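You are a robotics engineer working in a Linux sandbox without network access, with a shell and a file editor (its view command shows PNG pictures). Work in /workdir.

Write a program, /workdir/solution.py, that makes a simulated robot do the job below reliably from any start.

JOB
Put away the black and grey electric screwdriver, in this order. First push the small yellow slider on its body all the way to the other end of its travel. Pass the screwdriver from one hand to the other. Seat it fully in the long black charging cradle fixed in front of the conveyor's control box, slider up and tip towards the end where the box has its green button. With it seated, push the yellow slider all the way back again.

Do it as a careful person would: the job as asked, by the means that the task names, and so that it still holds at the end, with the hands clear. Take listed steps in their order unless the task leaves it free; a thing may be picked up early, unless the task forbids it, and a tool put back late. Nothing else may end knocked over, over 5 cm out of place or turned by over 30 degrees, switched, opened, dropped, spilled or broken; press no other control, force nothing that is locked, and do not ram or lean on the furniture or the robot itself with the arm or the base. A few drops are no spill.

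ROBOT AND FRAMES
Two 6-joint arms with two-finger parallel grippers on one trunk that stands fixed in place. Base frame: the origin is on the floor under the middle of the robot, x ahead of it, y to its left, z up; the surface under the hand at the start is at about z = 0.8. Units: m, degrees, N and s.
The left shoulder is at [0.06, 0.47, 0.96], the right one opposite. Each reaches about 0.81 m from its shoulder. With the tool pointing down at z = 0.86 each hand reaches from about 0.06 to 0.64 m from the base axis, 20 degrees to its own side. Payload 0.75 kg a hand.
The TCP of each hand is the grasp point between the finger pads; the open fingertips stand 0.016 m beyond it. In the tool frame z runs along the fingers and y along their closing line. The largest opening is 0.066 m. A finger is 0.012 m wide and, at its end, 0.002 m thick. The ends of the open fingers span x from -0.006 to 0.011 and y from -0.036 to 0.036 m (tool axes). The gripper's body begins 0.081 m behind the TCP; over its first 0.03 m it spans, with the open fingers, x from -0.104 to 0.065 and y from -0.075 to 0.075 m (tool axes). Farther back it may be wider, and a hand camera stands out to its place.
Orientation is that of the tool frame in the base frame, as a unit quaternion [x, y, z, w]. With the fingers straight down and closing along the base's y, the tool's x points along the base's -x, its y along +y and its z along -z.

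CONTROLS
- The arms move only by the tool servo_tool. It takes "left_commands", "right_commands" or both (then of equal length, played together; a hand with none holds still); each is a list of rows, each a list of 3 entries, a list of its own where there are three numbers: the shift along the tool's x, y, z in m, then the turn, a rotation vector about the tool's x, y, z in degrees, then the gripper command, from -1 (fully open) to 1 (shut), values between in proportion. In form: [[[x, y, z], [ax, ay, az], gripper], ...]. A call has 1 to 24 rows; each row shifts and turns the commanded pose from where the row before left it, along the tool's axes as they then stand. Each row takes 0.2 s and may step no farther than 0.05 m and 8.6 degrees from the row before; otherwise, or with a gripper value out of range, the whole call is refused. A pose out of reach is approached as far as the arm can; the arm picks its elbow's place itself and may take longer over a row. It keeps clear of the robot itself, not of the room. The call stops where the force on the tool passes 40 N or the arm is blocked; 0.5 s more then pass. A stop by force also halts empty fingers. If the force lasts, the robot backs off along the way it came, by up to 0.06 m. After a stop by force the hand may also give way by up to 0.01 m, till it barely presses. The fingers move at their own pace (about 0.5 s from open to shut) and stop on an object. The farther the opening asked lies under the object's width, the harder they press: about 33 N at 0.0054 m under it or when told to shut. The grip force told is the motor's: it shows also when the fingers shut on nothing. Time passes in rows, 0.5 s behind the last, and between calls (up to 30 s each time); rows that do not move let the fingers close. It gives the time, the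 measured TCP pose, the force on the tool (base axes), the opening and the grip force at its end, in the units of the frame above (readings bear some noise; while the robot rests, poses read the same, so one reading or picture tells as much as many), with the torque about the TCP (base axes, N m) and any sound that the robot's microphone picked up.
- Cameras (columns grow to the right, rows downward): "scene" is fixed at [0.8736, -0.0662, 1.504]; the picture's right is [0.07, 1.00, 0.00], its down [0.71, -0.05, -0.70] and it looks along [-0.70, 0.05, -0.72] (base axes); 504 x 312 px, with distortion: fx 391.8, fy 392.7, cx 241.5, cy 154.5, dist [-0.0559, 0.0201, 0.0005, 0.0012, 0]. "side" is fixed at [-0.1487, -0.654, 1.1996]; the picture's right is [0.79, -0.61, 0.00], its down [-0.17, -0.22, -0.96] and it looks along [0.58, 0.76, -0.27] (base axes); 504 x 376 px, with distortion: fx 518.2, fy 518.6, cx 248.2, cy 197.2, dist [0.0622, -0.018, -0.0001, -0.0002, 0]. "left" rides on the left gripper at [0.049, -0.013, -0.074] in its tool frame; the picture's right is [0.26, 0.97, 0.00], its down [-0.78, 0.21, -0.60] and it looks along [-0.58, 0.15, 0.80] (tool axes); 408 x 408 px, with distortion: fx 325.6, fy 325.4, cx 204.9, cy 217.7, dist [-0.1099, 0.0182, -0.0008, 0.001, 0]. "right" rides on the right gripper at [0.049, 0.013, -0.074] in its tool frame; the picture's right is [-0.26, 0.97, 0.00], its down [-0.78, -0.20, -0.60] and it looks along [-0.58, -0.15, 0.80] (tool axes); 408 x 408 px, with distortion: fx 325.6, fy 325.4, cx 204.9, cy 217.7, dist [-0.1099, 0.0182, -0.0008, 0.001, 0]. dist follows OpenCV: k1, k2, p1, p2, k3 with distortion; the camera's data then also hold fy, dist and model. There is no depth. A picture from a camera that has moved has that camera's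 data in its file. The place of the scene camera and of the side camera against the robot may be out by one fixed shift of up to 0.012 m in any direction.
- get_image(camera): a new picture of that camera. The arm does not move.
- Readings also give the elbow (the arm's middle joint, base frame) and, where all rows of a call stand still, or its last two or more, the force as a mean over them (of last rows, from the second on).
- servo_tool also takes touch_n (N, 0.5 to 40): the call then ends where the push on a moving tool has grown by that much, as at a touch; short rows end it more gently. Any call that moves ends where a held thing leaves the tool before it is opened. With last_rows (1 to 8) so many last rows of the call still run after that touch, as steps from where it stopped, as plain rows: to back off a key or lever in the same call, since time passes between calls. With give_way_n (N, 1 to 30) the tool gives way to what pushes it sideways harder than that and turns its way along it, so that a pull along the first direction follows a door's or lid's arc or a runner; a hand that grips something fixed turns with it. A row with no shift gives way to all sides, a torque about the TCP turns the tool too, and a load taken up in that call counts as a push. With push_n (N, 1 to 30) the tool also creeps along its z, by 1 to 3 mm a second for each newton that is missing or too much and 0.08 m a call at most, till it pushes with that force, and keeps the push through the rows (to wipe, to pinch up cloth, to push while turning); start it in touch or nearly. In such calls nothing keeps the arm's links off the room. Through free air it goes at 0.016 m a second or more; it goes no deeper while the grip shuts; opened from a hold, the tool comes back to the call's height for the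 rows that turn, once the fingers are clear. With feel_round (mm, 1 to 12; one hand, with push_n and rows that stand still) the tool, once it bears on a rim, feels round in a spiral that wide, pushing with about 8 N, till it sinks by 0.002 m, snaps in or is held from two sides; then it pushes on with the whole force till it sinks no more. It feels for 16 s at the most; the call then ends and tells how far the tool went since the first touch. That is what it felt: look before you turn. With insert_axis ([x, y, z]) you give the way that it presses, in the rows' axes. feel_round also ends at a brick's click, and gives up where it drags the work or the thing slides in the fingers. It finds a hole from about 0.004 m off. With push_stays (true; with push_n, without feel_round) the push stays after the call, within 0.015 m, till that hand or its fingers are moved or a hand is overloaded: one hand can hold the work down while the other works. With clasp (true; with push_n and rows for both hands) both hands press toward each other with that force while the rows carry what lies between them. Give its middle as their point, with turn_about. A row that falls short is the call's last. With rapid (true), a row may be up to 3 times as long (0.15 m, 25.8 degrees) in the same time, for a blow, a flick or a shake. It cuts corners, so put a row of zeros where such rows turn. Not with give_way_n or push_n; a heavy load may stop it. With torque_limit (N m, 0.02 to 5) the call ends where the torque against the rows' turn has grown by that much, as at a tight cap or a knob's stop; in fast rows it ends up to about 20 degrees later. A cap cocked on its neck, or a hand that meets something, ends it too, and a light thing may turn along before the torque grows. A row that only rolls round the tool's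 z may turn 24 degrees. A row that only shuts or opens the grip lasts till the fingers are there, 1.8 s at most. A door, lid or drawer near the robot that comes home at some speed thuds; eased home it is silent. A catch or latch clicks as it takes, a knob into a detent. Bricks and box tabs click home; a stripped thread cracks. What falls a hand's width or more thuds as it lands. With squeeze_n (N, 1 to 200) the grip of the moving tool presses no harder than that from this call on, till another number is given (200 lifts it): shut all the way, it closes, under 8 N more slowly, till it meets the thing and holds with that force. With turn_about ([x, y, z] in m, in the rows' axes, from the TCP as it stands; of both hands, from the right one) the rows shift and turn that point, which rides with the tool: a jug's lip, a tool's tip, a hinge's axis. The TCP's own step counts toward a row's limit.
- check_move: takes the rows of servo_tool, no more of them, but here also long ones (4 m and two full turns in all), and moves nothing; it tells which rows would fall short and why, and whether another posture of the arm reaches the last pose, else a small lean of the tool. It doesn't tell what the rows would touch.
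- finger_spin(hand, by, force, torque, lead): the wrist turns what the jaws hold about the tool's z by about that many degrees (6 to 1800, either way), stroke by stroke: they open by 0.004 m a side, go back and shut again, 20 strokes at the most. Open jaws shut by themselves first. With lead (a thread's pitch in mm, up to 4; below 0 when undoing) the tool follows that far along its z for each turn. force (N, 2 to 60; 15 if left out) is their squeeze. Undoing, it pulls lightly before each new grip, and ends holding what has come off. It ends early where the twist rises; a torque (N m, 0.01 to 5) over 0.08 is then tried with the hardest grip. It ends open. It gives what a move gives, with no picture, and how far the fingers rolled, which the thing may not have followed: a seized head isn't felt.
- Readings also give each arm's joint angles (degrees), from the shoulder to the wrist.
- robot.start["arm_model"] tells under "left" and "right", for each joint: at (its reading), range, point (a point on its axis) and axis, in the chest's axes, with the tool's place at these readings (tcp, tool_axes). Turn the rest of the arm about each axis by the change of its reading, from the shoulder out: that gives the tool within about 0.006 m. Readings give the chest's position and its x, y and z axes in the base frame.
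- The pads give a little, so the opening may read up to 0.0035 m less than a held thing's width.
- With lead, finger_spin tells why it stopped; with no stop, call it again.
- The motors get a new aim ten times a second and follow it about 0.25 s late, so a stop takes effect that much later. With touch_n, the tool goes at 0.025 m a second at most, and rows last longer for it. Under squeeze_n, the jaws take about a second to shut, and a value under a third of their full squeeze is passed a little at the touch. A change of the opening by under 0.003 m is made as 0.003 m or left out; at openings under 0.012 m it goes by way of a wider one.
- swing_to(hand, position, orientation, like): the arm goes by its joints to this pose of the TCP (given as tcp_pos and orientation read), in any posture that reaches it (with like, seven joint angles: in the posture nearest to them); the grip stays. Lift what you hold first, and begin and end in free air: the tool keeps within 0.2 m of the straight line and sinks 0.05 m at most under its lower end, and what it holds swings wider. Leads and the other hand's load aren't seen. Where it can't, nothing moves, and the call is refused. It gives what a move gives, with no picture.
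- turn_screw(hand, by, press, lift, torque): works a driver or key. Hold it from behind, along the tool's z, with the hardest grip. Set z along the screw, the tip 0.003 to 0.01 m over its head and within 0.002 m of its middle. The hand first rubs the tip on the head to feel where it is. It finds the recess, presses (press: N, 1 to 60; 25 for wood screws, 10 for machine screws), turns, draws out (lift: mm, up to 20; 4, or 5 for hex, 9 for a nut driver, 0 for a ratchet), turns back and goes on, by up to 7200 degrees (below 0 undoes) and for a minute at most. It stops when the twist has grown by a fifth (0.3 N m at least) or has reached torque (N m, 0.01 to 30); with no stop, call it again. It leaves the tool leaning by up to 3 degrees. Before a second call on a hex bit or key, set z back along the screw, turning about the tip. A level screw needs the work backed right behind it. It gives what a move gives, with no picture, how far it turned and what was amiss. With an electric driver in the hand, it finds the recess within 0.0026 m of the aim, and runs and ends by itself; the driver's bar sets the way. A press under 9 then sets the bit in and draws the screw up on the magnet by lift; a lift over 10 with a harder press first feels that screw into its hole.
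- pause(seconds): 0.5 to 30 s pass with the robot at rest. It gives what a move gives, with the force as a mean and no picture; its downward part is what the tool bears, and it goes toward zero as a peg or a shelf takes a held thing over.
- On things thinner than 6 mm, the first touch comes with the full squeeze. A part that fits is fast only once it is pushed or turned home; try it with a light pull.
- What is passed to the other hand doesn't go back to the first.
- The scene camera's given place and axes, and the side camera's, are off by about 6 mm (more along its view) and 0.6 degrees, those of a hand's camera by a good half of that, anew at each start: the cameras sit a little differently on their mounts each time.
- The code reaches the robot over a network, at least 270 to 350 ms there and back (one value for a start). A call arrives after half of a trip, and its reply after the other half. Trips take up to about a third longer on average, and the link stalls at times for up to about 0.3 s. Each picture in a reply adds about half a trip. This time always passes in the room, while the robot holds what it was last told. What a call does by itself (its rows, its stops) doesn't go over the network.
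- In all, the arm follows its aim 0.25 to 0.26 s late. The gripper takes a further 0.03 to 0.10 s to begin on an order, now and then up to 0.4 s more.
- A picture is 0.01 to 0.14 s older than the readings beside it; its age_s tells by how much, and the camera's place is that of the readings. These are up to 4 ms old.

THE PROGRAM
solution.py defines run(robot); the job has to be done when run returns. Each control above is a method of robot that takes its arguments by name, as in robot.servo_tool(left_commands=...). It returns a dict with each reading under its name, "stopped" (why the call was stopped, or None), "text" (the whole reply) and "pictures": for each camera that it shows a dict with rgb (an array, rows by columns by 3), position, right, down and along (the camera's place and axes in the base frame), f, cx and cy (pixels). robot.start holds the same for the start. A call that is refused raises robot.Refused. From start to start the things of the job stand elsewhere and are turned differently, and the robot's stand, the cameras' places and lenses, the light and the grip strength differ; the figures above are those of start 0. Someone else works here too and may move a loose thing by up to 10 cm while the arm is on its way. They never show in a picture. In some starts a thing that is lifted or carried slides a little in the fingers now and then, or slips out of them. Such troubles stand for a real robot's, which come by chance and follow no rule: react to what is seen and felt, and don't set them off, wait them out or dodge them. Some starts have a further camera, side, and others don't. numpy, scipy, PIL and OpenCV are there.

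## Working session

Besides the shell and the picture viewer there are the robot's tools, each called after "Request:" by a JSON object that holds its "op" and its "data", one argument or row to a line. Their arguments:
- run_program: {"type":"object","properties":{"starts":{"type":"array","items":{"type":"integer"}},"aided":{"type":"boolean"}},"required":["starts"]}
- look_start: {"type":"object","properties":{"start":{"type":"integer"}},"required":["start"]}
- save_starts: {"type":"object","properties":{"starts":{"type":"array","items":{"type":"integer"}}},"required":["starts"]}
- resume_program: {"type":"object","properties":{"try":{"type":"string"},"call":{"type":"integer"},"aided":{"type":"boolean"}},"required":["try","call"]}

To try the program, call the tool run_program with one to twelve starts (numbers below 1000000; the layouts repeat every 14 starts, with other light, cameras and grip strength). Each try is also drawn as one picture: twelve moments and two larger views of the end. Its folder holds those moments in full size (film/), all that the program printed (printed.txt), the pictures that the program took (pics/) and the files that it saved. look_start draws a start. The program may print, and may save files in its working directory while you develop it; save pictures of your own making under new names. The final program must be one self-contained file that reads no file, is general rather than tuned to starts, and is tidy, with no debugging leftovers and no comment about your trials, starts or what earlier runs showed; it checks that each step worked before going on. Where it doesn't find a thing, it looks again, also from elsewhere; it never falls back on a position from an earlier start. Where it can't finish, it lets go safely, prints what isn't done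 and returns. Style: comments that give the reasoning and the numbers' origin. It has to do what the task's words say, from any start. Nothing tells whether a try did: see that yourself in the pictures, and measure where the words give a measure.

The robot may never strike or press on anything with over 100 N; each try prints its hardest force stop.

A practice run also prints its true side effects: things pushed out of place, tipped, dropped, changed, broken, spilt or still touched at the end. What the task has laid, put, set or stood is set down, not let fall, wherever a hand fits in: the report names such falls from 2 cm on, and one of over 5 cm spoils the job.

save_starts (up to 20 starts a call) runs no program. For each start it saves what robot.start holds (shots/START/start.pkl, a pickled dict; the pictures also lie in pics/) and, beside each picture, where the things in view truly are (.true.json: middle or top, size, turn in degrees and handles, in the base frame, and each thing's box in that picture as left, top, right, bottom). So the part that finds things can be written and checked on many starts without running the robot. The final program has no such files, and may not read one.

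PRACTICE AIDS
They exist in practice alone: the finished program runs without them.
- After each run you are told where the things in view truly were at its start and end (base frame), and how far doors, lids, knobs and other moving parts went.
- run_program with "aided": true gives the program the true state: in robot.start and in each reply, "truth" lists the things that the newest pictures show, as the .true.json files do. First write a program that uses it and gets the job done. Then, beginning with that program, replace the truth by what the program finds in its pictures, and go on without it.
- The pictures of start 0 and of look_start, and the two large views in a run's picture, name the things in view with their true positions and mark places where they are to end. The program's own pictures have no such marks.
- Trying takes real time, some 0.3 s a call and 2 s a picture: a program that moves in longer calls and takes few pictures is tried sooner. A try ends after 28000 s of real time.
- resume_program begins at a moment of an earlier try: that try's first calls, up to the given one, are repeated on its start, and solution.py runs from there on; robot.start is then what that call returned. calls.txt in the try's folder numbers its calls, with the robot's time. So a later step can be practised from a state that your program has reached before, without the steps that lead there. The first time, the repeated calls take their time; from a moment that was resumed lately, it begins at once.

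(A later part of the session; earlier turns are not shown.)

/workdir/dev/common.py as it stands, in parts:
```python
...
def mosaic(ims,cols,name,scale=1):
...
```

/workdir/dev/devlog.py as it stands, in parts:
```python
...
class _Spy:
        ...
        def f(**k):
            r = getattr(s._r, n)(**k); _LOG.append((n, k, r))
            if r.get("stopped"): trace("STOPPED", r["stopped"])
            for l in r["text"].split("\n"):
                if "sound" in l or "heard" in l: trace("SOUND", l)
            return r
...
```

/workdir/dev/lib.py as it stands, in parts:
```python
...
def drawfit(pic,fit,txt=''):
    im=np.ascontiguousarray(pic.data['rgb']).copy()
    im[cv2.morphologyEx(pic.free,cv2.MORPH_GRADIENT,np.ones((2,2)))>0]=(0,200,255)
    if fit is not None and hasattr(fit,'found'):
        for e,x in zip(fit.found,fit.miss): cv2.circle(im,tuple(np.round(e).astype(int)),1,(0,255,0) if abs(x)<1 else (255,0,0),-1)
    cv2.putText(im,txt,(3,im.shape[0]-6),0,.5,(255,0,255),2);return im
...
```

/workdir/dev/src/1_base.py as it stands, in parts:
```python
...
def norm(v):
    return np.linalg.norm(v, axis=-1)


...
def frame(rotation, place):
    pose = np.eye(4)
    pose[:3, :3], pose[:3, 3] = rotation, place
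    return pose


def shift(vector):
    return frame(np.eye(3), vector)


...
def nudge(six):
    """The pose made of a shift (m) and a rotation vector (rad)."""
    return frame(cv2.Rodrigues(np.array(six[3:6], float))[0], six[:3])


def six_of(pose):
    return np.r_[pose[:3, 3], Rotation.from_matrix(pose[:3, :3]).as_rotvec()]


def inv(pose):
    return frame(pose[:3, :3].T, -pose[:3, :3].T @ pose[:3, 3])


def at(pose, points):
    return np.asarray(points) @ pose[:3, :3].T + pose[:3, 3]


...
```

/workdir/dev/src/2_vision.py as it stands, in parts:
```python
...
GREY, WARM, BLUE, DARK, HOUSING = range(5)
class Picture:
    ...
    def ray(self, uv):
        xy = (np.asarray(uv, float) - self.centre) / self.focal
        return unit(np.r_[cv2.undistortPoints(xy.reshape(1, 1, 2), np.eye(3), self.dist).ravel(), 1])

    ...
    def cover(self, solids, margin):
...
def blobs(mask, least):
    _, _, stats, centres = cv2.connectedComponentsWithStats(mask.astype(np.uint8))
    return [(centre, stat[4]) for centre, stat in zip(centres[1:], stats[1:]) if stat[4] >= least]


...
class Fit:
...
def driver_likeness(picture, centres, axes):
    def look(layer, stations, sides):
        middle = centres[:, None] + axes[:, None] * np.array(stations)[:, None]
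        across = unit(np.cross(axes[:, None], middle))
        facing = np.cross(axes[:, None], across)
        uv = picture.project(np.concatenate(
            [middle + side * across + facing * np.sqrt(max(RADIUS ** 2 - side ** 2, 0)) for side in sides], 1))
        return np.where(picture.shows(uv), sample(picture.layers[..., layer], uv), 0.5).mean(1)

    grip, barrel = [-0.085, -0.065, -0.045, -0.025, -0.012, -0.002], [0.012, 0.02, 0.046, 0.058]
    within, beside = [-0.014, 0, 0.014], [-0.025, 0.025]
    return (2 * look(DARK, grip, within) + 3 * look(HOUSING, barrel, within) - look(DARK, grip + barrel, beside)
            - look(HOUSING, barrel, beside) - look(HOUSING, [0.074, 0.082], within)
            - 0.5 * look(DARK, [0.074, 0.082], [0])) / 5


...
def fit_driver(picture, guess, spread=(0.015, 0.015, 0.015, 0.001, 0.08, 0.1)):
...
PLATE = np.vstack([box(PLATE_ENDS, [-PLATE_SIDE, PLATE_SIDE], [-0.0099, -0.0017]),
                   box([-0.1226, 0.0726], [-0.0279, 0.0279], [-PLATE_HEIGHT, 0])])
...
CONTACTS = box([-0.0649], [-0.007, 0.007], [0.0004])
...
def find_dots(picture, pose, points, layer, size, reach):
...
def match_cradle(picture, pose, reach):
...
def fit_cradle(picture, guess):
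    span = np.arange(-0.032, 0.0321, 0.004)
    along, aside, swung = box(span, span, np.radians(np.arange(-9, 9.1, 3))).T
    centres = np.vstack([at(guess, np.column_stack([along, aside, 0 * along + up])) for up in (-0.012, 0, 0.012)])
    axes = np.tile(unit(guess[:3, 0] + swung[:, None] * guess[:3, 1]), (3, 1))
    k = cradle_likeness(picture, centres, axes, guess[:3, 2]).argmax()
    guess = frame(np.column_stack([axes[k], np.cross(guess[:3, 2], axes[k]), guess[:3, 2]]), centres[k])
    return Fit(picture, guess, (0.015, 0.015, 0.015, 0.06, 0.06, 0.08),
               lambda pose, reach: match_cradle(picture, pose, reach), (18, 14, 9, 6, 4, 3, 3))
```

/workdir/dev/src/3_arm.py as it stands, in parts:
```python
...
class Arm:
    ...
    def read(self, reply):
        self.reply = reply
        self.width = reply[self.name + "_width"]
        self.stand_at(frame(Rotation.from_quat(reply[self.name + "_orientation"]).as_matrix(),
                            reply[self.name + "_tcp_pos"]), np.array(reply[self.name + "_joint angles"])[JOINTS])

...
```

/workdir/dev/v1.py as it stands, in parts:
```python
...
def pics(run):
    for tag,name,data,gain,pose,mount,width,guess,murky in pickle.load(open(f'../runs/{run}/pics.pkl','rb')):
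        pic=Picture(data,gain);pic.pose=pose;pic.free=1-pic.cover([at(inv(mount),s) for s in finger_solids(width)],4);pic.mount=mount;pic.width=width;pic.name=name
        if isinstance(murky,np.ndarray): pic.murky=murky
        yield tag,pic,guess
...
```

```bash
cd /workdir/dev && cat src/4_job.py devlog.py
```

```text
# ---------------------------------------------------------------- the job

MIDDLE = np.array([0.36, 0.0, TABLE + RADIUS])
LIFT = 0.027
NARROW = 0.05


def attitude(station, height, lean=0, roll=0, spin=0, point=FINGERTIP * X):
    return (shift(station * X) @ turn(X, roll) @ shift(height * Z) @ turn(Y, lean) @ turn(X, 180) @ turn(Z, spin)
            @ shift(-point))


def giving_grip(roll=0):
    return attitude(0.019, 0.004 + 0.0002 * abs(roll), 28, roll)


def seating_grip(roll=-12):
    return attitude(-0.027, 0.006, -28, roll)


def raised(pose, height):
    return shift(height * Z) @ pose


class OutOfReach(Trouble):
    """The screwdriver has to be laid elsewhere before this step."""


class Job:
    def __init__(self, robot):
        self.robot = robot
        self.left, self.right = Arm(robot, "left"), Arm(robot, "right")
        self.left.other, self.right.other = self.right, self.left
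        self.cradle = self.driver = self.slider = self.first_end = None
        self.pushed = self.passed = self.seated = self.pushed_back = False

    # ------------------------------------------------------------ looking

    def pictures(self):
        fixed = [name for name in ("scene", "side") if name in self.robot.start["pictures"]]
        return ([Picture(self.robot.get_image(camera=name)["pictures"][name]) for name in fixed]
                + [self.left.look(), self.right.look()])

    def rise(self, arm, height=TABLE + 0.11):
        for back in (0, 0.02, 0.04, 0.06):
            pose = shift(back * unit((arm.shoulder - arm.pose[:3, 3]) * [1, 1, 0])) @ raised(arm.pose, height - arm.pose[2, 3])
            if arm.pose[2, 3] < height - 0.02 and arm.reaches([pose], 0):
                return arm.move(pose, 0.1)

    def park(self, arm):
        pose = shift([0.3, 0.36 * arm.side, 1.0]) @ turn(Y, 180)
        if norm((pose - arm.pose)[:3, 3]) > 0.03:
            self.rise(arm)
            arm.move(pose, 0.2)

    def peer_at(self, arm, place):
        self.rise(arm)
        outward = shift([place[0], place[1], TABLE]) @ turn(Z, heading(arm.shoulder - place))
        for back in np.arange(0.03, 0.3, 0.03):
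            pose = outward @ attitude(back, 0.17)
            if arm.reaches([pose], 5):
                arm.move(pose, 0.2)
                break
        return arm.look()

    def search(self, arm, spot, confirm, what):
        self.park(arm.other)
        hints = sorted((spot(picture) for picture in self.pictures()), key=lambda hint: -hint[0])
        trace("hints", [(round(float(s), 2), p[:3, 3]) for s, p in hints if p is not None])
        places = [pose[:3, 3] for score, pose in hints if score > 0.35]
        for place in places + list(box([0.5, 0.33], np.array([0.35, 0.15, -0.05, -0.2]) * arm.side, [TABLE])):
            score, pose = spot(self.peer_at(arm, place))
            trace("peer", place, score)
            if score > 0.3 and confirm(pose):
                return
        raise Trouble(f"the {what} was not found")

    def see_cradle(self, guess):
        arm = self.right
        for height in (0.1, 0.06):
            views = (guess @ attitude(-0.027, RADIUS + height, -28, roll) for roll in (-12, -18, -24, -30))
            view = next((view for view in views if arm.reaches([view], 12)), None)
            if view is None:
                return False
            arm.move(view)
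            picture = arm.look()
            fit = fit_cradle(picture, inv(picture.pose) @ guess)
            keep_picture("cradle", arm, picture, guess)
            trace("cradle", fit.support, fit.count, show(picture.pose @ fit.pose))
            if fit.support < 0.55:
                return False
            guess = arm.level_by(picture.pose @ fit.pose)
        self.cradle = shift(guess[:3, 3]) @ turn(Z, heading(guess[:3, 0]))
        return True

    def see(self, arm, guess=None, lying=True):
        picture = arm.look()
        picture.murky = picture.cover([at(inv(picture.pose) @ self.cradle, solid) for solid in POSTS + [PLATE, END_WALL]], 8)
        guess = self.driver if guess is None else guess
        keep_picture("see", arm, picture, guess)
        fit = fit_driver(picture, inv(picture.pose) @ guess)
        if not fit.sure:
            trace("unsure", fit.support, fit.count, fit.likeness, fit.slider)
            score, guess = spot_driver(picture)
            if score > 0.3:
                fit = fit_driver(picture, inv(picture.pose) @ guess)
        trace("see", arm.name, "OK" if fit.sure else "FAIL", round(fit.support, 2), fit.count, round(fit.likeness, 2), "slider", fit.slider, show(picture.pose @ fit.pose), "tip", 1000 * at(inv(picture.pose @ fit.pose) @ arm.pose, FINGERTIP), truth(arm.reply))
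        if not fit.sure:
            return False
        self.driver, self.slider = picture.pose @ fit.pose, fit.slider
        if lying and self.slider and not self.by_cradle() and abs(slope_of(self.driver)) < 7:
            self.driver = arm.level_by(self.driver)
        return True

    def peek(self, arm):
        keep = self.driver, self.slider
        self.see(arm, lying=False)
        self.driver, self.slider = keep

    def keep_in_sight(self, arm, lying=True):
        before = self.driver
        if not self.see(arm, lying=lying) or norm(at(self.driver, 0.03 * X) - at(before, 0.03 * X)) > 0.015:
            raise Trouble("the screwdriver is no longer where it was")

    def hover(self, arm, options):
        """Bring the hand over the screwdriver in the first of the options that the arm can do."""
        self.park(arm.other)
        for _ in range(6):
            if self.driver is None:
                self.search(arm, spot_driver, lambda pose: self.see(arm, pose), "screwdriver")
            before = self.driver
            choice = next(((option, poses) for spare in (12, 3) for option, poses in options()
                           if arm.reaches(poses, spare)), None)
            if choice is None:
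                raise OutOfReach(f"the {arm.name} hand cannot get at the screwdriver")
            option, (view, *_) = choice
            if norm(six_of(inv(arm.pose) @ view) * [1, 1, 1, 0.1, 0.1, 0.1]) > 0.08:
                self.rise(arm)
            arm.move(view)
            if not self.see(arm):
                self.driver = None
            elif norm(six_of(inv(upright(before)) @ upright(self.driver)) * [1, 1, 1, 0.1, 0.1, 0.1]) < 0.02:
                return option
        raise Trouble("the screwdriver could not be kept in sight")

    def by_cradle(self):
        ends = at(inv(self.cradle) @ self.driver, np.linspace(REAR, NOSE, 8)[:, None] * X)
        return ((np.abs(ends[:, 0] - PLATE_ENDS.mean()) < 0.12) & (np.abs(ends[:, 1]) < PLATE_SIDE + RADIUS)).any()

    def in_cradle(self):
        seat = inv(self.cradle) @ self.driver
        along, aside, up = at(seat, SLIDER_FRONT * X) - [SLIDER_FRONT, 0, RADIUS]
        trace("seat?", 1000 * np.array([along, aside, up]), show(seat))
        return (abs(along) < 0.008 and abs(aside) < 0.007 and abs(up) < 0.006 and self.slider is not None
                and abs(heading(seat[:, 0])) < 6 and abs(slope_of(seat)) < 5 and abs(roll_of(seat)) < 12)

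    # ------------------------------------------------------------ the slider

    def slider_end(self):
        ends = [end for end in (SLIDER_FRONT, SLIDER_REAR) if self.slider and abs(self.slider - end) < 0.003]
        return ends[0] if ends else None

    def push_slider(self, arm, start, end):
        way = np.sign(end - start)
        touch = start - way * (SLIDER_HALF + 0.0025)

        def fingers(option, travel, height):
            lean, roll, spin = option
            top = at(self.driver, [touch + way * travel, 0, RADIUS])
            height += 0.0047 * abs(np.sin(np.radians(roll)))
            return (raised(frame(upright(self.driver)[:3, :3], top), height)
                    @ attitude(0, 0, -way * lean, roll, spin, FINGERTIP))

        def options():
            inward = np.sign(at(inv(upright(self.driver)), arm.shoulder)[1])
            for roll in (0, 8, 16, 24, -16):
                for lean in (20, 30, 5):
                    option = lean, -inward * roll, -inward * 90
                    yield option, [fingers(option, -0.007, 0.06), fingers(option, TRAVEL, 0)]

        for clearance in (0.002, 0.001, 0.0, -0.001, -0.002):
            option = self.hover(arm, options)
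            if self.slider is None or abs(roll_of(self.driver)) > 20:
                raise OutOfReach("the slider does not face up")
            arm.move(fingers(option, -0.007, 0.022), 0.08)
            self.keep_in_sight(arm)
            if self.slider_end() == end:
                return
            arm.set_fingers(0)
            arm.move(fingers(option, -0.006, 0.008), 0.04)
            arm.move(fingers(option, -0.005, clearance), 0.03)
            trace(self.peek(arm))
            for step in range(10):
                off = inv(upright(self.driver))[:3, :3] @ (at(arm.pose, FINGERTIP) - at(fingers(option, 0, 0), FINGERTIP))
                travel = way * off[0]
                trace("push", np.array(option), 1000 * off, truth(arm.reply))
                if "click" in arm.reply["text"] or travel > TRAVEL:
                    break
                if step == 1:
                    clearance = max(clearance, off[2])
                arm.move(fingers(option, max(travel, -0.004) + 0.003, clearance), 0.02)
            arm.move(fingers(option, travel - 0.008, 0.03), 0.05, within=0.008)
            arm.set_fingers(OPEN)
            if self.see(arm) and self.slider_end() == end:
                return
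        raise Trouble("the slider did not go over")

    # ------------------------------------------------------------ holding

    def pick(self, arm, options):
        grip = self.hover(arm, lambda: ((grip, [raised(upright(self.driver) @ grip, 0.06), upright(self.driver) @ grip])
                                        for grip in options()))
        arm.move(raised(upright(self.driver) @ grip, 0.035), 0.08)
        self.keep_in_sight(arm)
        if self.by_cradle():
            arm.set_fingers(NARROW)
        arm.move(upright(self.driver) @ grip, 0.05, within=0.0025)
        self.take_hold(arm)

    def take_hold(self, arm):
        arm.set_fingers(0)
        trace("width", arm.width)
        if not arm.holding:
            raise Trouble(f"the {arm.name} hand closed on nothing")
        arm.load = inv(arm.pose) @ self.driver
        if not self.by_cradle() and self.see(arm, lying=False):
            arm.load = inv(arm.pose) @ self.driver

    def carry(self, arm, goal, speed=0.08, within=0.004):
        arm.move(goal @ inv(arm.load), speed, within)
        self.driver = arm.pose @ arm.load
        self.check_hold(arm)

    def check_hold(self, arm):
        if not arm.holding:
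            raise Trouble(f"the screwdriver slipped out of the {arm.name} hand")
        if not self.see(arm, arm.pose @ arm.load, lying=False):
            raise Trouble(f"the screwdriver has slid in the {arm.name} hand")
        slid = six_of(inv(arm.pose @ arm.load) @ self.driver)
        trace("slid", 1000 * slid[:3], np.degrees(slid[3:]), arm.width)
        arm.load = inv(arm.pose) @ self.driver

    def meeting(self):
        return shift(MIDDLE) @ turn(Z, heading(self.cradle[:, 0]))

    def hand_over(self):
        left, right = self.left, self.right
        self.carry(left, raised(self.driver, LIFT), 0.05, 0.006)
        self.carry(left, raised(self.meeting(), LIFT))
        behind = shift(-0.055 * X) @ seating_grip()
        right.move(raised(self.driver @ shift(-0.03 * X) @ behind, 0.07))
        right.move(raised(self.driver @ behind, 0.04), 0.08)
        self.see(right, lying=False)
        right.move(self.driver @ shift(0.01 * X) @ behind, 0.06, within=0.004)
        self.keep_in_sight(right, lying=False)
        right.move(self.driver @ seating_grip(), 0.05, within=0.0025)
        self.keep_in_sight(right, lying=False)
        if not left.holding:
            raise Trouble("the screwdriver slipped out of the left hand")
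        self.take_hold(right)
        left.set_fingers(OPEN)
        self.passed = right.holding
        left.move(left.pose @ shift(-0.07 * Z), 0.07)
        self.park(left)
        self.check_hold(right)

    def seat(self):
        arm = self.right
        seat = self.cradle @ shift([-0.001, 0, RADIUS])
        if not self.by_cradle():
            self.carry(arm, seat @ shift([0, 0.08, LIFT]))
        arm.move(raised(seat, LIFT) @ inv(arm.load), 0.06, within=0.0025)
        arm.move(raised(seat, -0.003) @ inv(arm.load), 0.03)
        self.driver = arm.pose @ arm.load
        trace("lowered", show(inv(seat) @ self.driver), truth(arm.reply))
        arm.set_fingers(NARROW)
        arm.move(raised(arm.pose, 0.06), 0.05)
        arm.set_fingers(OPEN)
        self.driver = seat
        self.peek(arm)

    def work(self):
        if self.cradle is None:
            self.search(self.right, spot_cradle, self.see_cradle, "cradle")
        self.push_slider(self.left, SLIDER_FRONT, SLIDER_REAR)
        self.pick(self.left, lambda: map(giving_grip, (0, 8, -8, 16, -16)))
        self.hand_over()
        self.seat()
        self.push_slider(self.right, SLIDER_REAR, SLIDER_FRONT)
        self.in_cradle()
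        self.park(self.right)


def run(robot):
    job = Job(robot)
    try:
        job.work()
    except Trouble as trouble:
        print(trouble)
        trace("TROUBLE", trouble, truth(job.left.reply))
        job.pictures()
        trace(truth(robot.pause(seconds=3)))


# ---- development only
import pickle as _pickle
_LOG = []
def trace(*a):
    with np.printoptions(precision=2, suppress=True, linewidth=250):
        _LOG.append(("trace", " ".join(str(round(float(x), 4)) if isinstance(x, (float, np.floating)) else str(x) for x in a)))
class _Spy:
    def __init__(s, r): s._r = r; s.start = r.start; s.Refused = r.Refused
    def __getattr__(s, n):
        def f(**k):
            r = getattr(s._r, n)(**k); _LOG.append((n, k, r))
            if r.get("stopped"): trace("STOPPED", r["stopped"])
            for l in r["text"].split("\n"):
                if "sound" in l or "heard" in l: trace("SOUND", l)
            return r
        return f
def truth(r, tag=""):
    T = {t["name"]: t for t in r.get("truth", [])}
    if "electric screwdriver" in T:
        d = T["electric screwdriver"]; s = T.get("screwdriver direction slider", {})
        return f"| TRUE {d['centre']} y{d['yaw']} t{d['tilt']} s{s.get('now')}"
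    return ""
def show(p): return "(%.1f %.1f %.1f h%.1f s%.1f r%.1f)" % (*(1000 * p[:3, 3]), heading(p[:, 0]), slope_of(p), roll_of(p))
_PICS = []
def keep_picture(tag, arm, pic, guess):
    import inspect
    tag = [f.function for f in inspect.stack()[1:6] if f.function not in ("see", "keep_in_sight", "<lambda>")][0]
    _PICS.append(("%d%s" % (sum(e[0] != "trace" for e in _LOG), tag), arm.name, pic.data, arm.gain, pic.pose, arm.mount, arm.width, guess, pic.murky))
_run = run
def run(robot):
    try: _run(_Spy(robot))
    finally:
        _pickle.dump((robot.start, _LOG), open("log.pkl", "wb"))
        _pickle.dump(_PICS, open("pics.pkl", "wb"))
        n = 0; out = []
        for e in _LOG:
            if e[0] == "trace": out.append("%d %s" % (n, e[1]))
            else: n += 1
        open("trace.txt", "w").write("\n".join(out) + "\n")
```

```bash
cd /workdir/dev && cat v1.py lib.py tr.sh calls.py; ls ../runs; ls ../runs/009_start2
```

```text
from lib import *
import sys
def pics(run):
    for tag,name,data,gain,pose,mount,width,guess,murky in pickle.load(open(f'../runs/{run}/pics.pkl','rb')):
        pic=Picture(data,gain);pic.pose=pose;pic.free=1-pic.cover([at(inv(mount),s) for s in finger_solids(width)],4);pic.mount=mount;pic.width=width;pic.name=name
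        if isinstance(murky,np.ndarray): pic.murky=murky
        yield tag,pic,guess
def one(tag,pic,guess):
    if 'cradle' in tag:
        f=fit_cradle(pic,inv(pic.pose)@guess);return drawfit(pic,f,f'{tag} {f.support:.2f} {f.count}')
    f=fit_driver(pic,inv(pic.pose)@guess)
    return drawfit(pic,f,f'{tag[:8]} {f.support:.2f} {f.count} {f.likeness:.2f} {1000*(f.slider or 0):.1f}')
if __name__=='__main__':
  import re
  ims=[]
  for a in sys.argv[1:]:
    run,_,rg=a.partition(':');rs=[[int(x) for x in r.split('-')] for r in rg.split(',')] if rg else [[0,9999]]
    for tag,pic,guess in pics(run):
        n=int(re.match(r'\d+',tag)[0])
        if any(r[0]<=n<=r[-1] for r in rs): ims.append(one(tag,pic,guess))
  mosaic(ims,6 if len(ims)>8 else min(4,len(ims)),'a.png',.7 if len(ims)>8 else 1)
import glob,pickle,json
from common import mosaic,load,scatter
for _f in sorted(glob.glob('/workdir/dev/src/[0-9]*.py')): exec(compile(open(_f).read(),_f,'exec'))
np.set_printoptions(precision=2,suppress=True,linewidth=170)
def drawfit(pic,fit,txt=''):
    im=np.ascontiguousarray(pic.data['rgb']).copy()
    im[cv2.morphologyEx(pic.free,cv2.MORPH_GRADIENT,np.ones((2,2)))>0]=(0,200,255)
    if fit is not None and hasattr(fit,'found'):
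        for e,x in zip(fit.found,fit.miss): cv2.circle(im,tuple(np.round(e).astype(int)),1,(0,255,0) if abs(x)<1 else (255,0,0),-1)
    cv2.putText(im,txt,(3,im.shape[0]-6),0,.5,(255,0,255),2);return im
def tcp(r,h): return frame(Rotation.from_quat(r[h+'_orientation']).as_matrix(),r[h+'_tcp_pos'])
#!/bin/sh
# tr.sh run pattern
grep -E "$2" /workdir/runs/$1/trace.txt | sed 's/np.float64//g' | cut -c1-${3:-170}
from lib import *
import sys
st,log=pickle.load(open(f'../runs/{sys.argv[1]}/log.pkl','rb'));log=[e for e in log if e[0]!='trace']
for i,e in enumerate(log,1):
    if int(sys.argv[2])<=i<=int(sys.argv[3]) and e[0]=='servo_tool':
        h=list(e[1])[0].split('_')[0];q=e[2];print(i,h,len(e[1][h+'_commands']),q['time'],q[h+'_tcp_pos'],q[h+'_wrist_force'],q[h+'_width'],q[h+'_joint angles'])
002_start0
003_start11
003_start2
003_start3
004_start3
005_start3
006_start0
007_start0
007_start3
007_start6
008_start1
008_start2
008_start4
008_start6
009_start2
009_start5
009_start6
009_start7
009_start8
009_start9
calls.txt
film
film.png
log.pkl
pics
pics.pkl
printed.txt
solution.py
trace.txt
```

```bash
cd /workdir/dev && ./tr.sh 009_start7 'cradle|lowered|seat\?|see|slid|hints|peer' 230; ./tr.sh 009_start2 'see|unsure|TROUBLE' 230 | tail -5
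```

```text
5 hints [(0.95, array([ 0.53, -0.15,  0.81])), (0.64, array([ 0.53, -0.16,  0.81])), (0.45, array([ 0.51, -0.13,  0.81]))]
7 peer [ 0.53 -0.15  0.81] 0.5759
10 cradle 0.9263 88 (518.4 -148.0 818.2 h85.7 s3.5 r0.7)
12 cradle 0.7 56 (521.6 -166.9 817.3 h85.4 s-0.4 r-0.3)
17 hints [(0.79, array([ 0.29, -0.06,  0.8 ])), (0.35, array([ 0.71, -0.57,  0.83])), (0.34, array([0.73, 0.3 , 0.83]))]
19 peer [ 0.29 -0.06  0.8 ] 0.8567
20 see left OK 0.91 134 0.89 slider 0.0368 (292.8 -61.9 811.9 h80.8 s0.3 r0.4) tip [ 48.5   35.85 135.23] | TRUE [0.289, -0.063, 0.819] y-97.0 t0 s0.0
22 see left OK 0.82 147 0.87 slider 0.0372 (289.9 -61.9 812.2 h80.5 s0.5 r-0.8) tip [52.14 -5.03 82.29] | TRUE [0.289, -0.063, 0.819] y-97.0 t0 s0.0
24 see left OK 0.77 139 0.77 slider 0.0374 (287.5 -63.2 814.6 h80.1 s-0.4 r-0.2) tip [49.68 -1.7  37.51] | TRUE [0.289, -0.063, 0.819] y-97.0 t0 s0.0
28 see left OK 0.77 118 0.65 slider 0.0357 (287.1 -62.5 813.9 h79.7 s-0.8 r-0.0) tip [49.05 -0.74 22.73] | TRUE [0.289, -0.063, 0.819] y-97.0 t0 s0.0
35 see left OK 0.78 150 0.82 slider 0.028 (287.6 -64.4 813.6 h80.0 s-0.4 r0.1) tip [47.04  2.29 50.1 ] | TRUE [0.289, -0.065, 0.819] y-97.0 t0 s0.009
38 see left OK 0.93 133 0.56 slider 0.0269 (287.6 -62.8 816.3 h80.4 s1.8 r-0.1) tip [10.68 -2.17 44.62] | TRUE [0.289, -0.065, 0.819] y-97.0 t0 s0.009
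40 see left OK 0.94 156 0.56 slider 0.0269 (286.9 -64.3 816.8 h80.4 s-0.2 r0.3) tip [12.94 -0.49 24.23] | TRUE [0.289, -0.065, 0.819] y-97.0 t0 s0.009
43 see left OK 0.69 94 0.28 slider 0.0296 (285.8 -67.0 816.5 h80.4 s-0.1 r0.6) tip [13.9  -0.15 -9.69] | TRUE [0.289, -0.065, 0.819] y-97.0 t0 s0.009
46 see left OK 0.67 95 0.26 slider 0.0275 (286.6 -66.1 843.1 h80.3 s-0.0 r0.3) tip [13.02  0.19 -9.37] | TRUE [0.289, -0.064, 0.845] y-97.0 t0 s0.009
46 slid [ 0.95 -0.23 -0.22] [-0.35  0.44 -0.24] 0.0372
48 see left OK 0.64 86 0.32 slider 0.028 (359.0 -1.2 846.7 h85.3 s0.9 r-1.4) tip [13.04  0.46 -9.66] | TRUE [0.362, 0.001, 0.849] y-92.0 t2 s0.009
48 slid [-0.28  0.   -0.05] [-1.75 -1.54  0.06] 0.0372
51 see right OK 0.92 118 0.3 slider None (370.9 -1.4 855.3 h83.6 s2.2 r-1.3) tip [-76.51   6.93  25.96] | TRUE [0.362, 0.002, 0.85] y-92.0 t2 s0.009
54 see right OK 0.91 153 0.28 slider None (372.1 -1.7 856.0 h83.3 s1.8 r-1.3) tip [-63.96  -0.44  -6.26] | TRUE [0.362, 0.002, 0.851] y-92.0 t2 s0.009
59 see right OK 0.88 200 0.4 slider None (367.2 0.7 857.5 h83.6 s1.4 r-1.3) tip [-23.83  -5.41 -11.81] | TRUE [0.362, 0.002, 0.853] y-92.0 t2 s0.009
61 see right OK 0.83 140 0.38 slider None (369.3 1.1 858.1 h84.0 s1.3 r-1.3) tip [-23.77  -2.69 -12.39] | TRUE [0.364, 0.003, 0.854] y-91.0 t2 s0.009
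65 see right OK 0.88 150 0.4 slider None (370.1 0.7 854.7 h83.9 s0.7 r-1.0) tip [-23.69  -2.73 -12.43] | TRUE [0.364, 0.002, 0.851] y-91.0 t2 s0.009
65 slid [-0.   -0.02 -0.09] [ 0.15  0.33 -0.06] 0.0367
68 see right OK 0.88 148 0.4 slider None (440.6 -161.3 862.1 h85.5 s-0.2 r0.4) tip [-23.6   -2.77 -12.47] | TRUE [0.433, -0.157, 0.859] y-89.0 t1 s0.009
68 slid [-0.05 -0.01 -0.04] [ 0.19  0.21 -0.04] 0.0367
70 lowered (3.8 -2.6 4.9 h-0.1 s1.2 r-0.4) | TRUE [0.516, -0.159, 0.835] y-91.0 t4 s0.009
74 see right OK 0.83 54 0.49 slider 0.0312 (527.6 -154.8 813.6 h84.9 s1.9 r-5.8) tip [-35.25  -7.82  74.37] | TRUE [0.517, -0.159, 0.831] y-89.0 t0 s0.009
76 see right OK 0.78 73 0.65 slider 0.0278 (519.1 -156.3 833.3 h87.0 s-0.8 r0.1) tip [ 3.23 -5.65 83.84] | TRUE [0.517, -0.159, 0.831] y-89.0 t0 s0.009
78 see right OK 0.68 71 0.61 slider 0.0276 (518.3 -157.3 834.6 h86.5 s-1.4 r-0.1) tip [14.76 -0.46 39.47] | TRUE [0.517, -0.159, 0.831] y-89.0 t0 s0.009
82 see right OK 0.51 36 0.49 slider 0.0297 (530.2 -155.3 828.8 h87.8 s4.0 r-24.6) tip [14.61 -1.19 27.86] | TRUE [0.517, -0.159, 0.831] y-89.0 t0 s0.009
90 see right OK 0.7 71 0.62 slider 0.0369 (517.6 -154.6 834.0 h86.5 s-1.1 r0.0) tip [21.92  2.65 50.49] | TRUE [0.517, -0.156, 0.831] y-89.0 t0 s0.0
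90 seat? [11.43  5.3  -2.99] (11.4 4.6 16.7 h1.1 s-1.1 r0.0)
51 see left OK 0.66 90 0.23 slider 0.0285 (359.2 -0.2 843.4 h91.8 s0.6 r0.2) tip [ 14.55   0.16 -10.41] | TRUE [0.359, -0.001, 0.846] y-88.0 t1 s0.009
54 see right OK 0.7 110 0.36 slider None (349.4 -7.0 840.7 h94.6 s1.3 r0.2) tip [-68.73  -6.59  34.3 ] | TRUE [0.358, -0.001, 0.847] y-88.0 t1 s0.009
57 unsure 0.5789 121 0.305 None
57 see right FAIL 0.58 121 0.3 slider None (347.4 -19.2 842.1 h95.1 s1.1 r0.2) tip [-52.28  -2.85 -11.47] | TRUE [0.358, -0.001, 0.848] y-88.0 t1 s0.009
57 TROUBLE the screwdriver is no longer where it was | TRUE [0.358, -0.001, 0.848] y-88.0 t1 s0.009
```

```bash
cd /workdir/dev && python v1.py 009_start7:10-12 009_start2:10-12 && grep -h -E "^[0-9]+ cradle" ../runs/00[89]*/trace.txt
```

```text
10 cradle 0.8804 81 (519.5 -98.6 815.9 h91.7 s1.1 r-1.2)
12 cradle 0.9271 89 (517.9 -102.0 814.4 h91.5 s-0.1 r0.1)
10 cradle 0.9495 94 (513.2 -103.9 799.7 h91.1 s-4.3 r-1.3)
12 cradle 0.9583 92 (510.7 -94.2 804.5 h91.4 s0.4 r-0.7)
14 cradle 0.9579 91 (515.4 -151.0 810.3 h88.5 s-0.5 r0.6)
16 cradle 0.8958 86 (516.5 -150.1 810.2 h88.6 s-0.0 r0.5)
10 cradle 0.9588 93 (512.7 -103.1 800.7 h91.3 s-4.0 r-1.6)
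12 cradle 0.5784 59 (509.9 -103.5 804.5 h91.8 s0.4 r0.1)
10 cradle 0.6067 54 (569.5 -159.9 813.2 h87.8 s-0.1 r-0.4)
12 cradle 0.9718 69 (569.2 -149.0 813.2 h87.8 s0.1 r-0.1)
10 cradle 0.9783 90 (577.6 -39.9 819.8 h93.0 s1.3 r-4.6)
12 cradle 0.9787 92 (569.2 -47.8 817.5 h92.2 s-0.8 r-0.7)
10 cradle 0.9263 88 (518.4 -148.0 818.2 h85.7 s3.5 r0.7)
12 cradle 0.7 56 (521.6 -166.9 817.3 h85.4 s-0.4 r-0.3)
10 cradle 0.9583 92 (515.1 -152.3 811.6 h90.5 s0.7 r1.3)
12 cradle 0.9367 74 (518.4 -153.2 813.5 h90.6 s0.4 r0.9)
10 cradle 0.9697 96 (517.1 -148.5 817.3 h86.8 s3.6 r2.0)
12 cradle 0.9855 68 (524.2 -155.2 818.9 h86.5 s0.3 r0.4)
```

View /workdir/view/a.png

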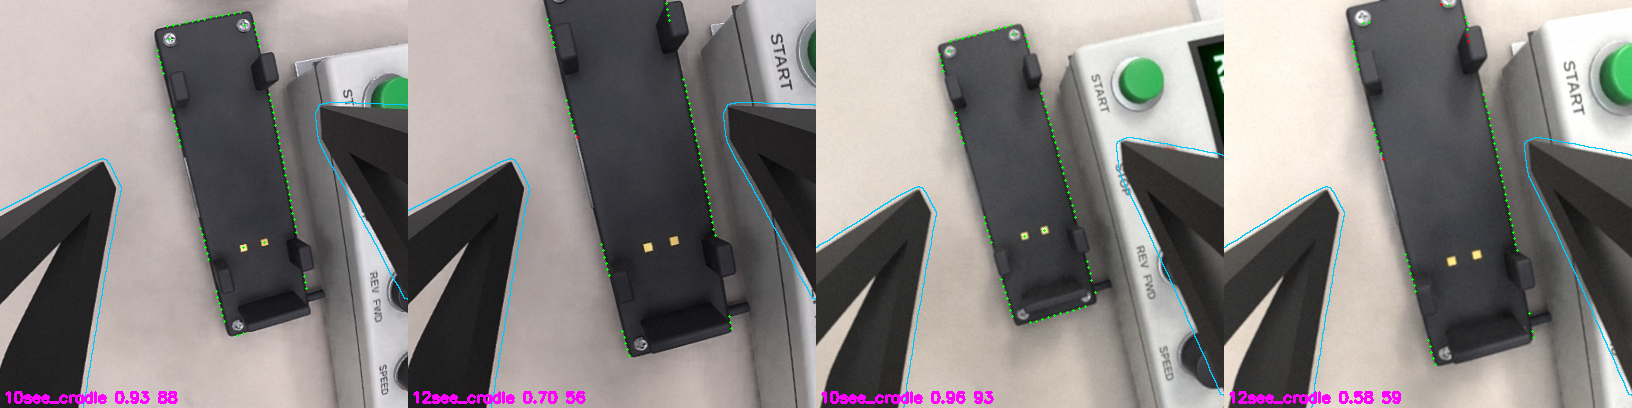

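```bash
cd /workdir/dev && python - <<'EOF'
import re
p='src/2_vision.py';s=open(p).read()
s=s.replace('''    guess = frame(np.column_stack([axes[k], np.cross(guess[:3, 2], axes[k]), guess[:3, 2]]), centres[k])
    return Fit(picture, guess, (0.015, 0.015, 0.015, 0.06, 0.06, 0.08),
               lambda pose, reach: match_cradle(picture, pose, reach), (18, 14, 9, 6, 4, 3, 3))''',
'''    guess = frame(np.column_stack([axes[k], np.cross(guess[:3, 2], axes[k]), guess[:3, 2]]), centres[k])
    on_plate = picture.cover([at(guess, PLATE)], 0) & picture.free
    gold = [uv for uv, _ in blobs(on_plate & (picture.layers[..., WARM] > 0.2), 12)]
    if len(gold) == 2:
        contacts = at(guess, CONTACTS.mean(0))
        guess = shift(norm(contacts) * picture.ray(np.mean(gold, 0)) - contacts) @ guess
    fit = Fit(picture, guess, (0.015, 0.015, 0.015, 0.06, 0.06, 0.08),
              lambda pose, reach: match_cradle(picture, pose, reach), (18, 14, 9, 6, 4, 3, 3))
    fit.sure = fit.support > 0.55 and len(find_dots(picture, fit.pose, CONTACTS, WARM, 0.004, 3)[0]) > 0
    fit.gold = len(gold)
    return fit''')
s=s.replace('''            - look(HOUSING, barrel, beside) - look(HOUSING, [0.074, 0.082], within)
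            - 0.5 * look(DARK, [0.074, 0.082], [0])) / 5''','''            - look(HOUSING, barrel, beside) - look(HOUSING, [0.074, 0.082], within)
            - 0.5 * look(DARK, [0.074, 0.082], [0])
            + 0.5 * (look(DARK, [-0.09, -0.086], within) - look(DARK, [-0.094, -0.098], within) - 0.5)) / 5''')
open(p,'w').write(s)
EOF
cat > t5.py <<'EOF'
from v1 import *
from multiprocessing import Pool
runs=[r.split('/')[-2] for r in sorted(glob.glob('../runs/%s/pics.pkl'%sys.argv[1]))]
def job(run):
    rng=np.random.default_rng(0);out=[]
    for tag,pic,guess in pics(run):
        if sys.argv[2] not in tag and sys.argv[2]!='all': continue
        F=fit_cradle if 'cradle' in tag else fit_driver
        g=inv(pic.pose)@guess
        fs=[F(pic,g)]
        g0=fs[0].pose if fs[0].sure else g
        for k in range(6):
            fs.append(F(pic,g0@nudge(np.r_[rng.uniform(-1,1,3)*[.011,.011,.008],0,rng.normal(0,.03),rng.normal(0,.05)])))
        best=max(fs,key=lambda f:f.count*f.support)
        d=np.array([1000*(inv(best.pose)@f.pose)[:3,3] for f in fs]);sure=np.array([f.sure for f in fs])
        out.append((run,tag,sure.sum(),np.abs(d[sure]).max(0) if sure.any() else np.zeros(3),best.support,best.count,[getattr(f,'gold',None) for f in fs][0]))
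    return out
with Pool(8) as p: R=sum(p.map(job,runs),[])
bad=[r for r in R if (r[2]<7 or r[3].max()>3) and 'peek' not in r[1]]
for r in bad: print(*r)
print(len(R),len(bad))
EOF
nproc; time OMP_NUM_THREADS=1 python t5.py '00[89]*' cradle; time OMP_NUM_THREADS=1 python t5.py '00[89]*' hand_over
```

```text
2
009_start2 12see_cradle 4 [0.02 0.   0.  ] 0.9375 75 2
009_start5 10see_cradle 6 [0.01 0.   0.06] 0.9857142857142858 69 2
009_start8 12see_cradle 4 [0.02 0.   0.01] 0.9367088607594937 74 2
18 3
19 0
real	0m9.851s
user	0m16.422s
sys	0m1.329s

real	0m7.479s
user	0m14.014s
sys	0m0.307s
```

```bash
cd /workdir/dev && cat > t6.py <<'EOF'
from v1 import *
ims=[]
for run,t in (('009_start2','12see'),('009_start8','12see'),('009_start5','10see')):
    rng=np.random.default_rng(0)
    for tag,pic,guess in pics(run):
        if 'cradle' not in tag: continue
        g0=fit_cradle(pic,inv(pic.pose)@guess).pose
        for k in range(6):
            f=fit_cradle(pic,g0@nudge(np.r_[rng.uniform(-1,1,3)*[.011,.011,.008],0,rng.normal(0,.03),rng.normal(0,.05)]))
            if not f.sure: ims.append(drawfit(pic,f,f'{f.gold} {f.support:.2f}'));print(1000*six_of(inv(g0)@f.pose))
mosaic(ims,4,'a.png',.8)
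EOF
python t6.py; time OMP_NUM_THREADS=1 python t5.py '00[89]*' all
```

```text
[-0.04  0.01 -0.03 -1.47 -1.05  0.09]
[ 0.42  0.01 -0.01 -1.6  -0.82 -0.03]
[ 0.44  0.01 -0.03 -2.22 -0.65 -0.04]
[ 0.38  0.01 -0.03 -2.55 -0.29 -0.1 ]
[ 0.39  0.01  0.01 -0.79 -0.73 -0.02]
[  0.06   0.04  -0.22 -10.49  -0.52  -0.02]
[ 0.08  0.02 -0.13 -6.48 -0.21 -0.06]
008_start1 38pick 7 [13.2   3.59  8.03] 0.8922155688622755 149 None
008_start1 44take_hold 6 [3.62 0.01 0.17] 0.6341463414634146 78 None
008_start1 47check_hold 4 [0.23 0.   0.01] 0.6446280991735537 78 None
008_start1 49check_hold 6 [0. 0. 0.] 0.6516129032258065 101 None
008_start4 46pick 7 [11.06  2.11  8.69] 0.9452054794520548 138 None
008_start4 50take_hold 6 [1.91 0.13 0.38] 0.6201550387596899 80 None
008_start4 53check_hold 5 [0.01 0.   0.  ] 0.7424242424242424 98 None
008_start4 57check_hold 6 [2.17 0.09 0.42] 0.7655172413793103 111 None
008_start4 85hover 0 [0. 0. 0.] 0.5833333333333334 56 None
009_start2 12see_cradle 4 [0.02 0.   0.  ] 0.9375 75 2
009_start2 40hover 7 [14.61  3.51 11.64] 0.9154929577464789 130 None
009_start2 45take_hold 4 [0.27 0.01 0.04] 0.6106870229007634 80 None
009_start2 47check_hold 5 [0.07 0.02 0.04] 0.6695652173913044 77 None
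009_start2 51check_hold 6 [1.1  0.25 0.31] 0.6691176470588235 91 None
009_start5 10see_cradle 6 [0.01 0.   0.06] 0.9857142857142858 69 2
009_start5 38hover 7 [5.68 0.24 0.85] 1.0 137 None
009_start5 40pick 7 [13.62  3.66 10.04] 0.9006211180124224 145 None
009_start5 44take_hold 4 [1.71 0.37 0.61] 0.7290322580645161 113 None
009_start5 47check_hold 6 [0.06 0.   0.02] 0.5987261146496815 94 None
009_start6 44pick 7 [14.44  4.05 10.5 ] 0.8395061728395061 136 None
009_start6 48take_hold 5 [1.16 0.12 0.29] 0.5594405594405595 80 None
009_start7 43take_hold 4 [0.13 0.   0.01] 0.6934306569343066 95 None
009_start7 48check_hold 6 [0.04 2.03 2.71] 0.6397058823529411 87 None
009_start8 12see_cradle 4 [0.02 0.   0.01] 0.9367088607594937 74 2
009_start8 45take_hold 3 [0.08 0.   0.  ] 0.6302521008403361 75 None
009_start8 48check_hold 6 [0.1  0.01 0.04] 0.5486725663716814 62 None
009_start8 50check_hold 6 [0.32 0.22 0.28] 0.5984848484848485 79 None
009_start9 38hover 7 [18.09  5.5  15.1 ] 1.0 148 None
009_start9 43take_hold 5 [0.12 0.01 0.01] 0.6458333333333334 62 None
009_start9 46check_hold 4 [1.74 0.17 0.29] 0.6504854368932039 67 None
009_start9 48check_hold 6 [0.04 0.   0.  ] 0.6717557251908397 88 None
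009_start9 75push_slider 4 [0.05 0.09 0.16] 0.6886792452830188 73 None
157 32
real	0m54.225s
user	1m44.465s
sys	0m1.393s
```

View /workdir/view/a.png

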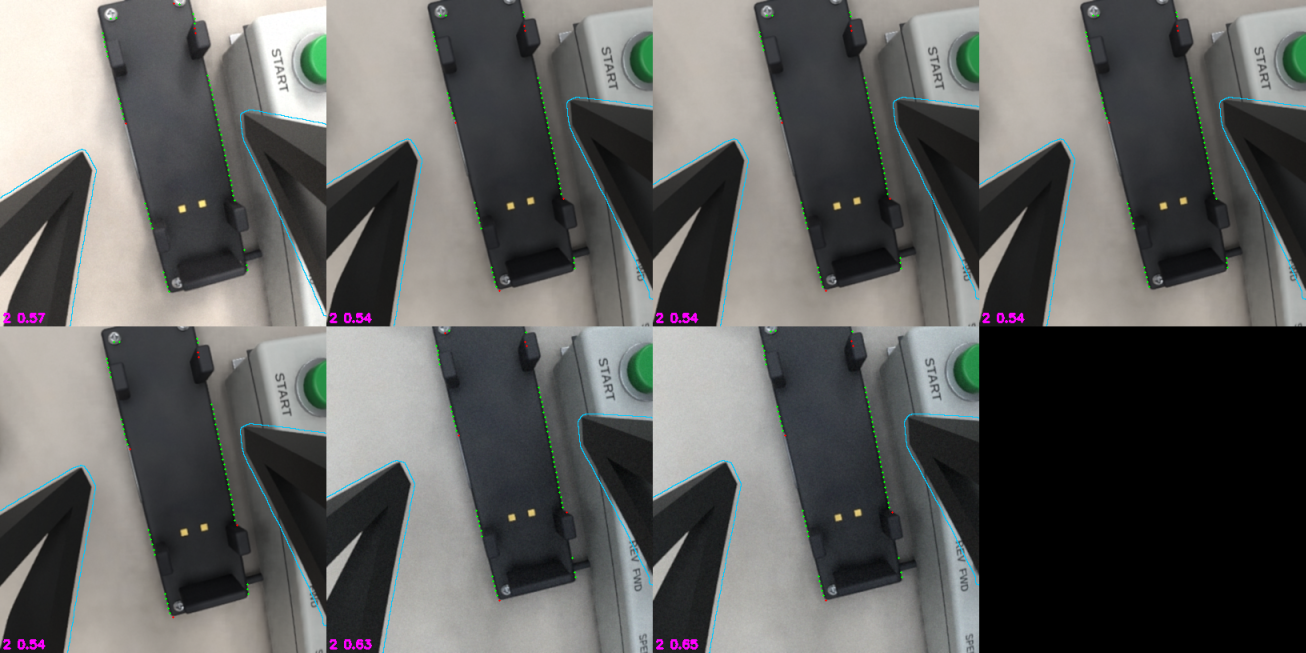

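```bash
cd /workdir/dev && sed -i 's/CONTACTS, WARM, 0.004/CONTACTS, WARM, 0.006/' src/2_vision.py && OMP_NUM_THREADS=1 python t5.py '00[89]*' cradle; cat > t6.py <<'EOF'
from v1 import *
ims=[]
for run,t in (('008_start1','38pick'),('009_start2','40hover'),('009_start9','38hover'),('009_start6','44pick')):
    rng=np.random.default_rng(0)
    for tag,pic,guess in pics(run):
        if t!=tag: continue
        f0=fit_driver(pic,inv(pic.pose)@guess);g0=f0.pose;ims.append(drawfit(pic,f0,f'{f0.support:.2f} {f0.count} {f0.likeness:.2f}'))
        for k in range(30):
            f=fit_driver(pic,g0@nudge(np.r_[rng.uniform(-1,1,3)*[.011,.011,.008],0,rng.normal(0,.03),rng.normal(0,.05)]))
            d=1000*six_of(inv(g0)@f.pose)
            if f.sure and norm(d[:3])>6: ims.append(drawfit(pic,f,f'{f.support:.2f} {f.count} {f.likeness:.2f} {f.slider}'));print(d,f.slider,f0.slider);break
mosaic(ims,4,'a.png',.9)
EOF
python t6.py
```

```text
009_start2 12see_cradle 4 [0.02 0.   0.  ] 0.9375 75 2
009_start5 10see_cradle 6 [0.   0.   0.03] 0.9857142857142858 69 2
009_start8 12see_cradle 4 [0.02 0.   0.01] 0.9367088607594937 74 2
18 3
[ -12.66   -3.05   -6.82 -100.66  107.49  -43.3 ] 0.025791163188198612 0.026857312043394876
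[ -14.61   -3.52  -11.64 -105.65   64.96  -16.02] 0.028310493557632332 0.027082301191206175
[ -18.09   -5.5   -15.1  -124.77   88.23  -26.27] 0.028182716900453122 0.02666767885826721
[ -14.45   -4.05  -10.5  -107.86   63.75  -21.05] 0.02748754672146594 0.026933157496049083
```

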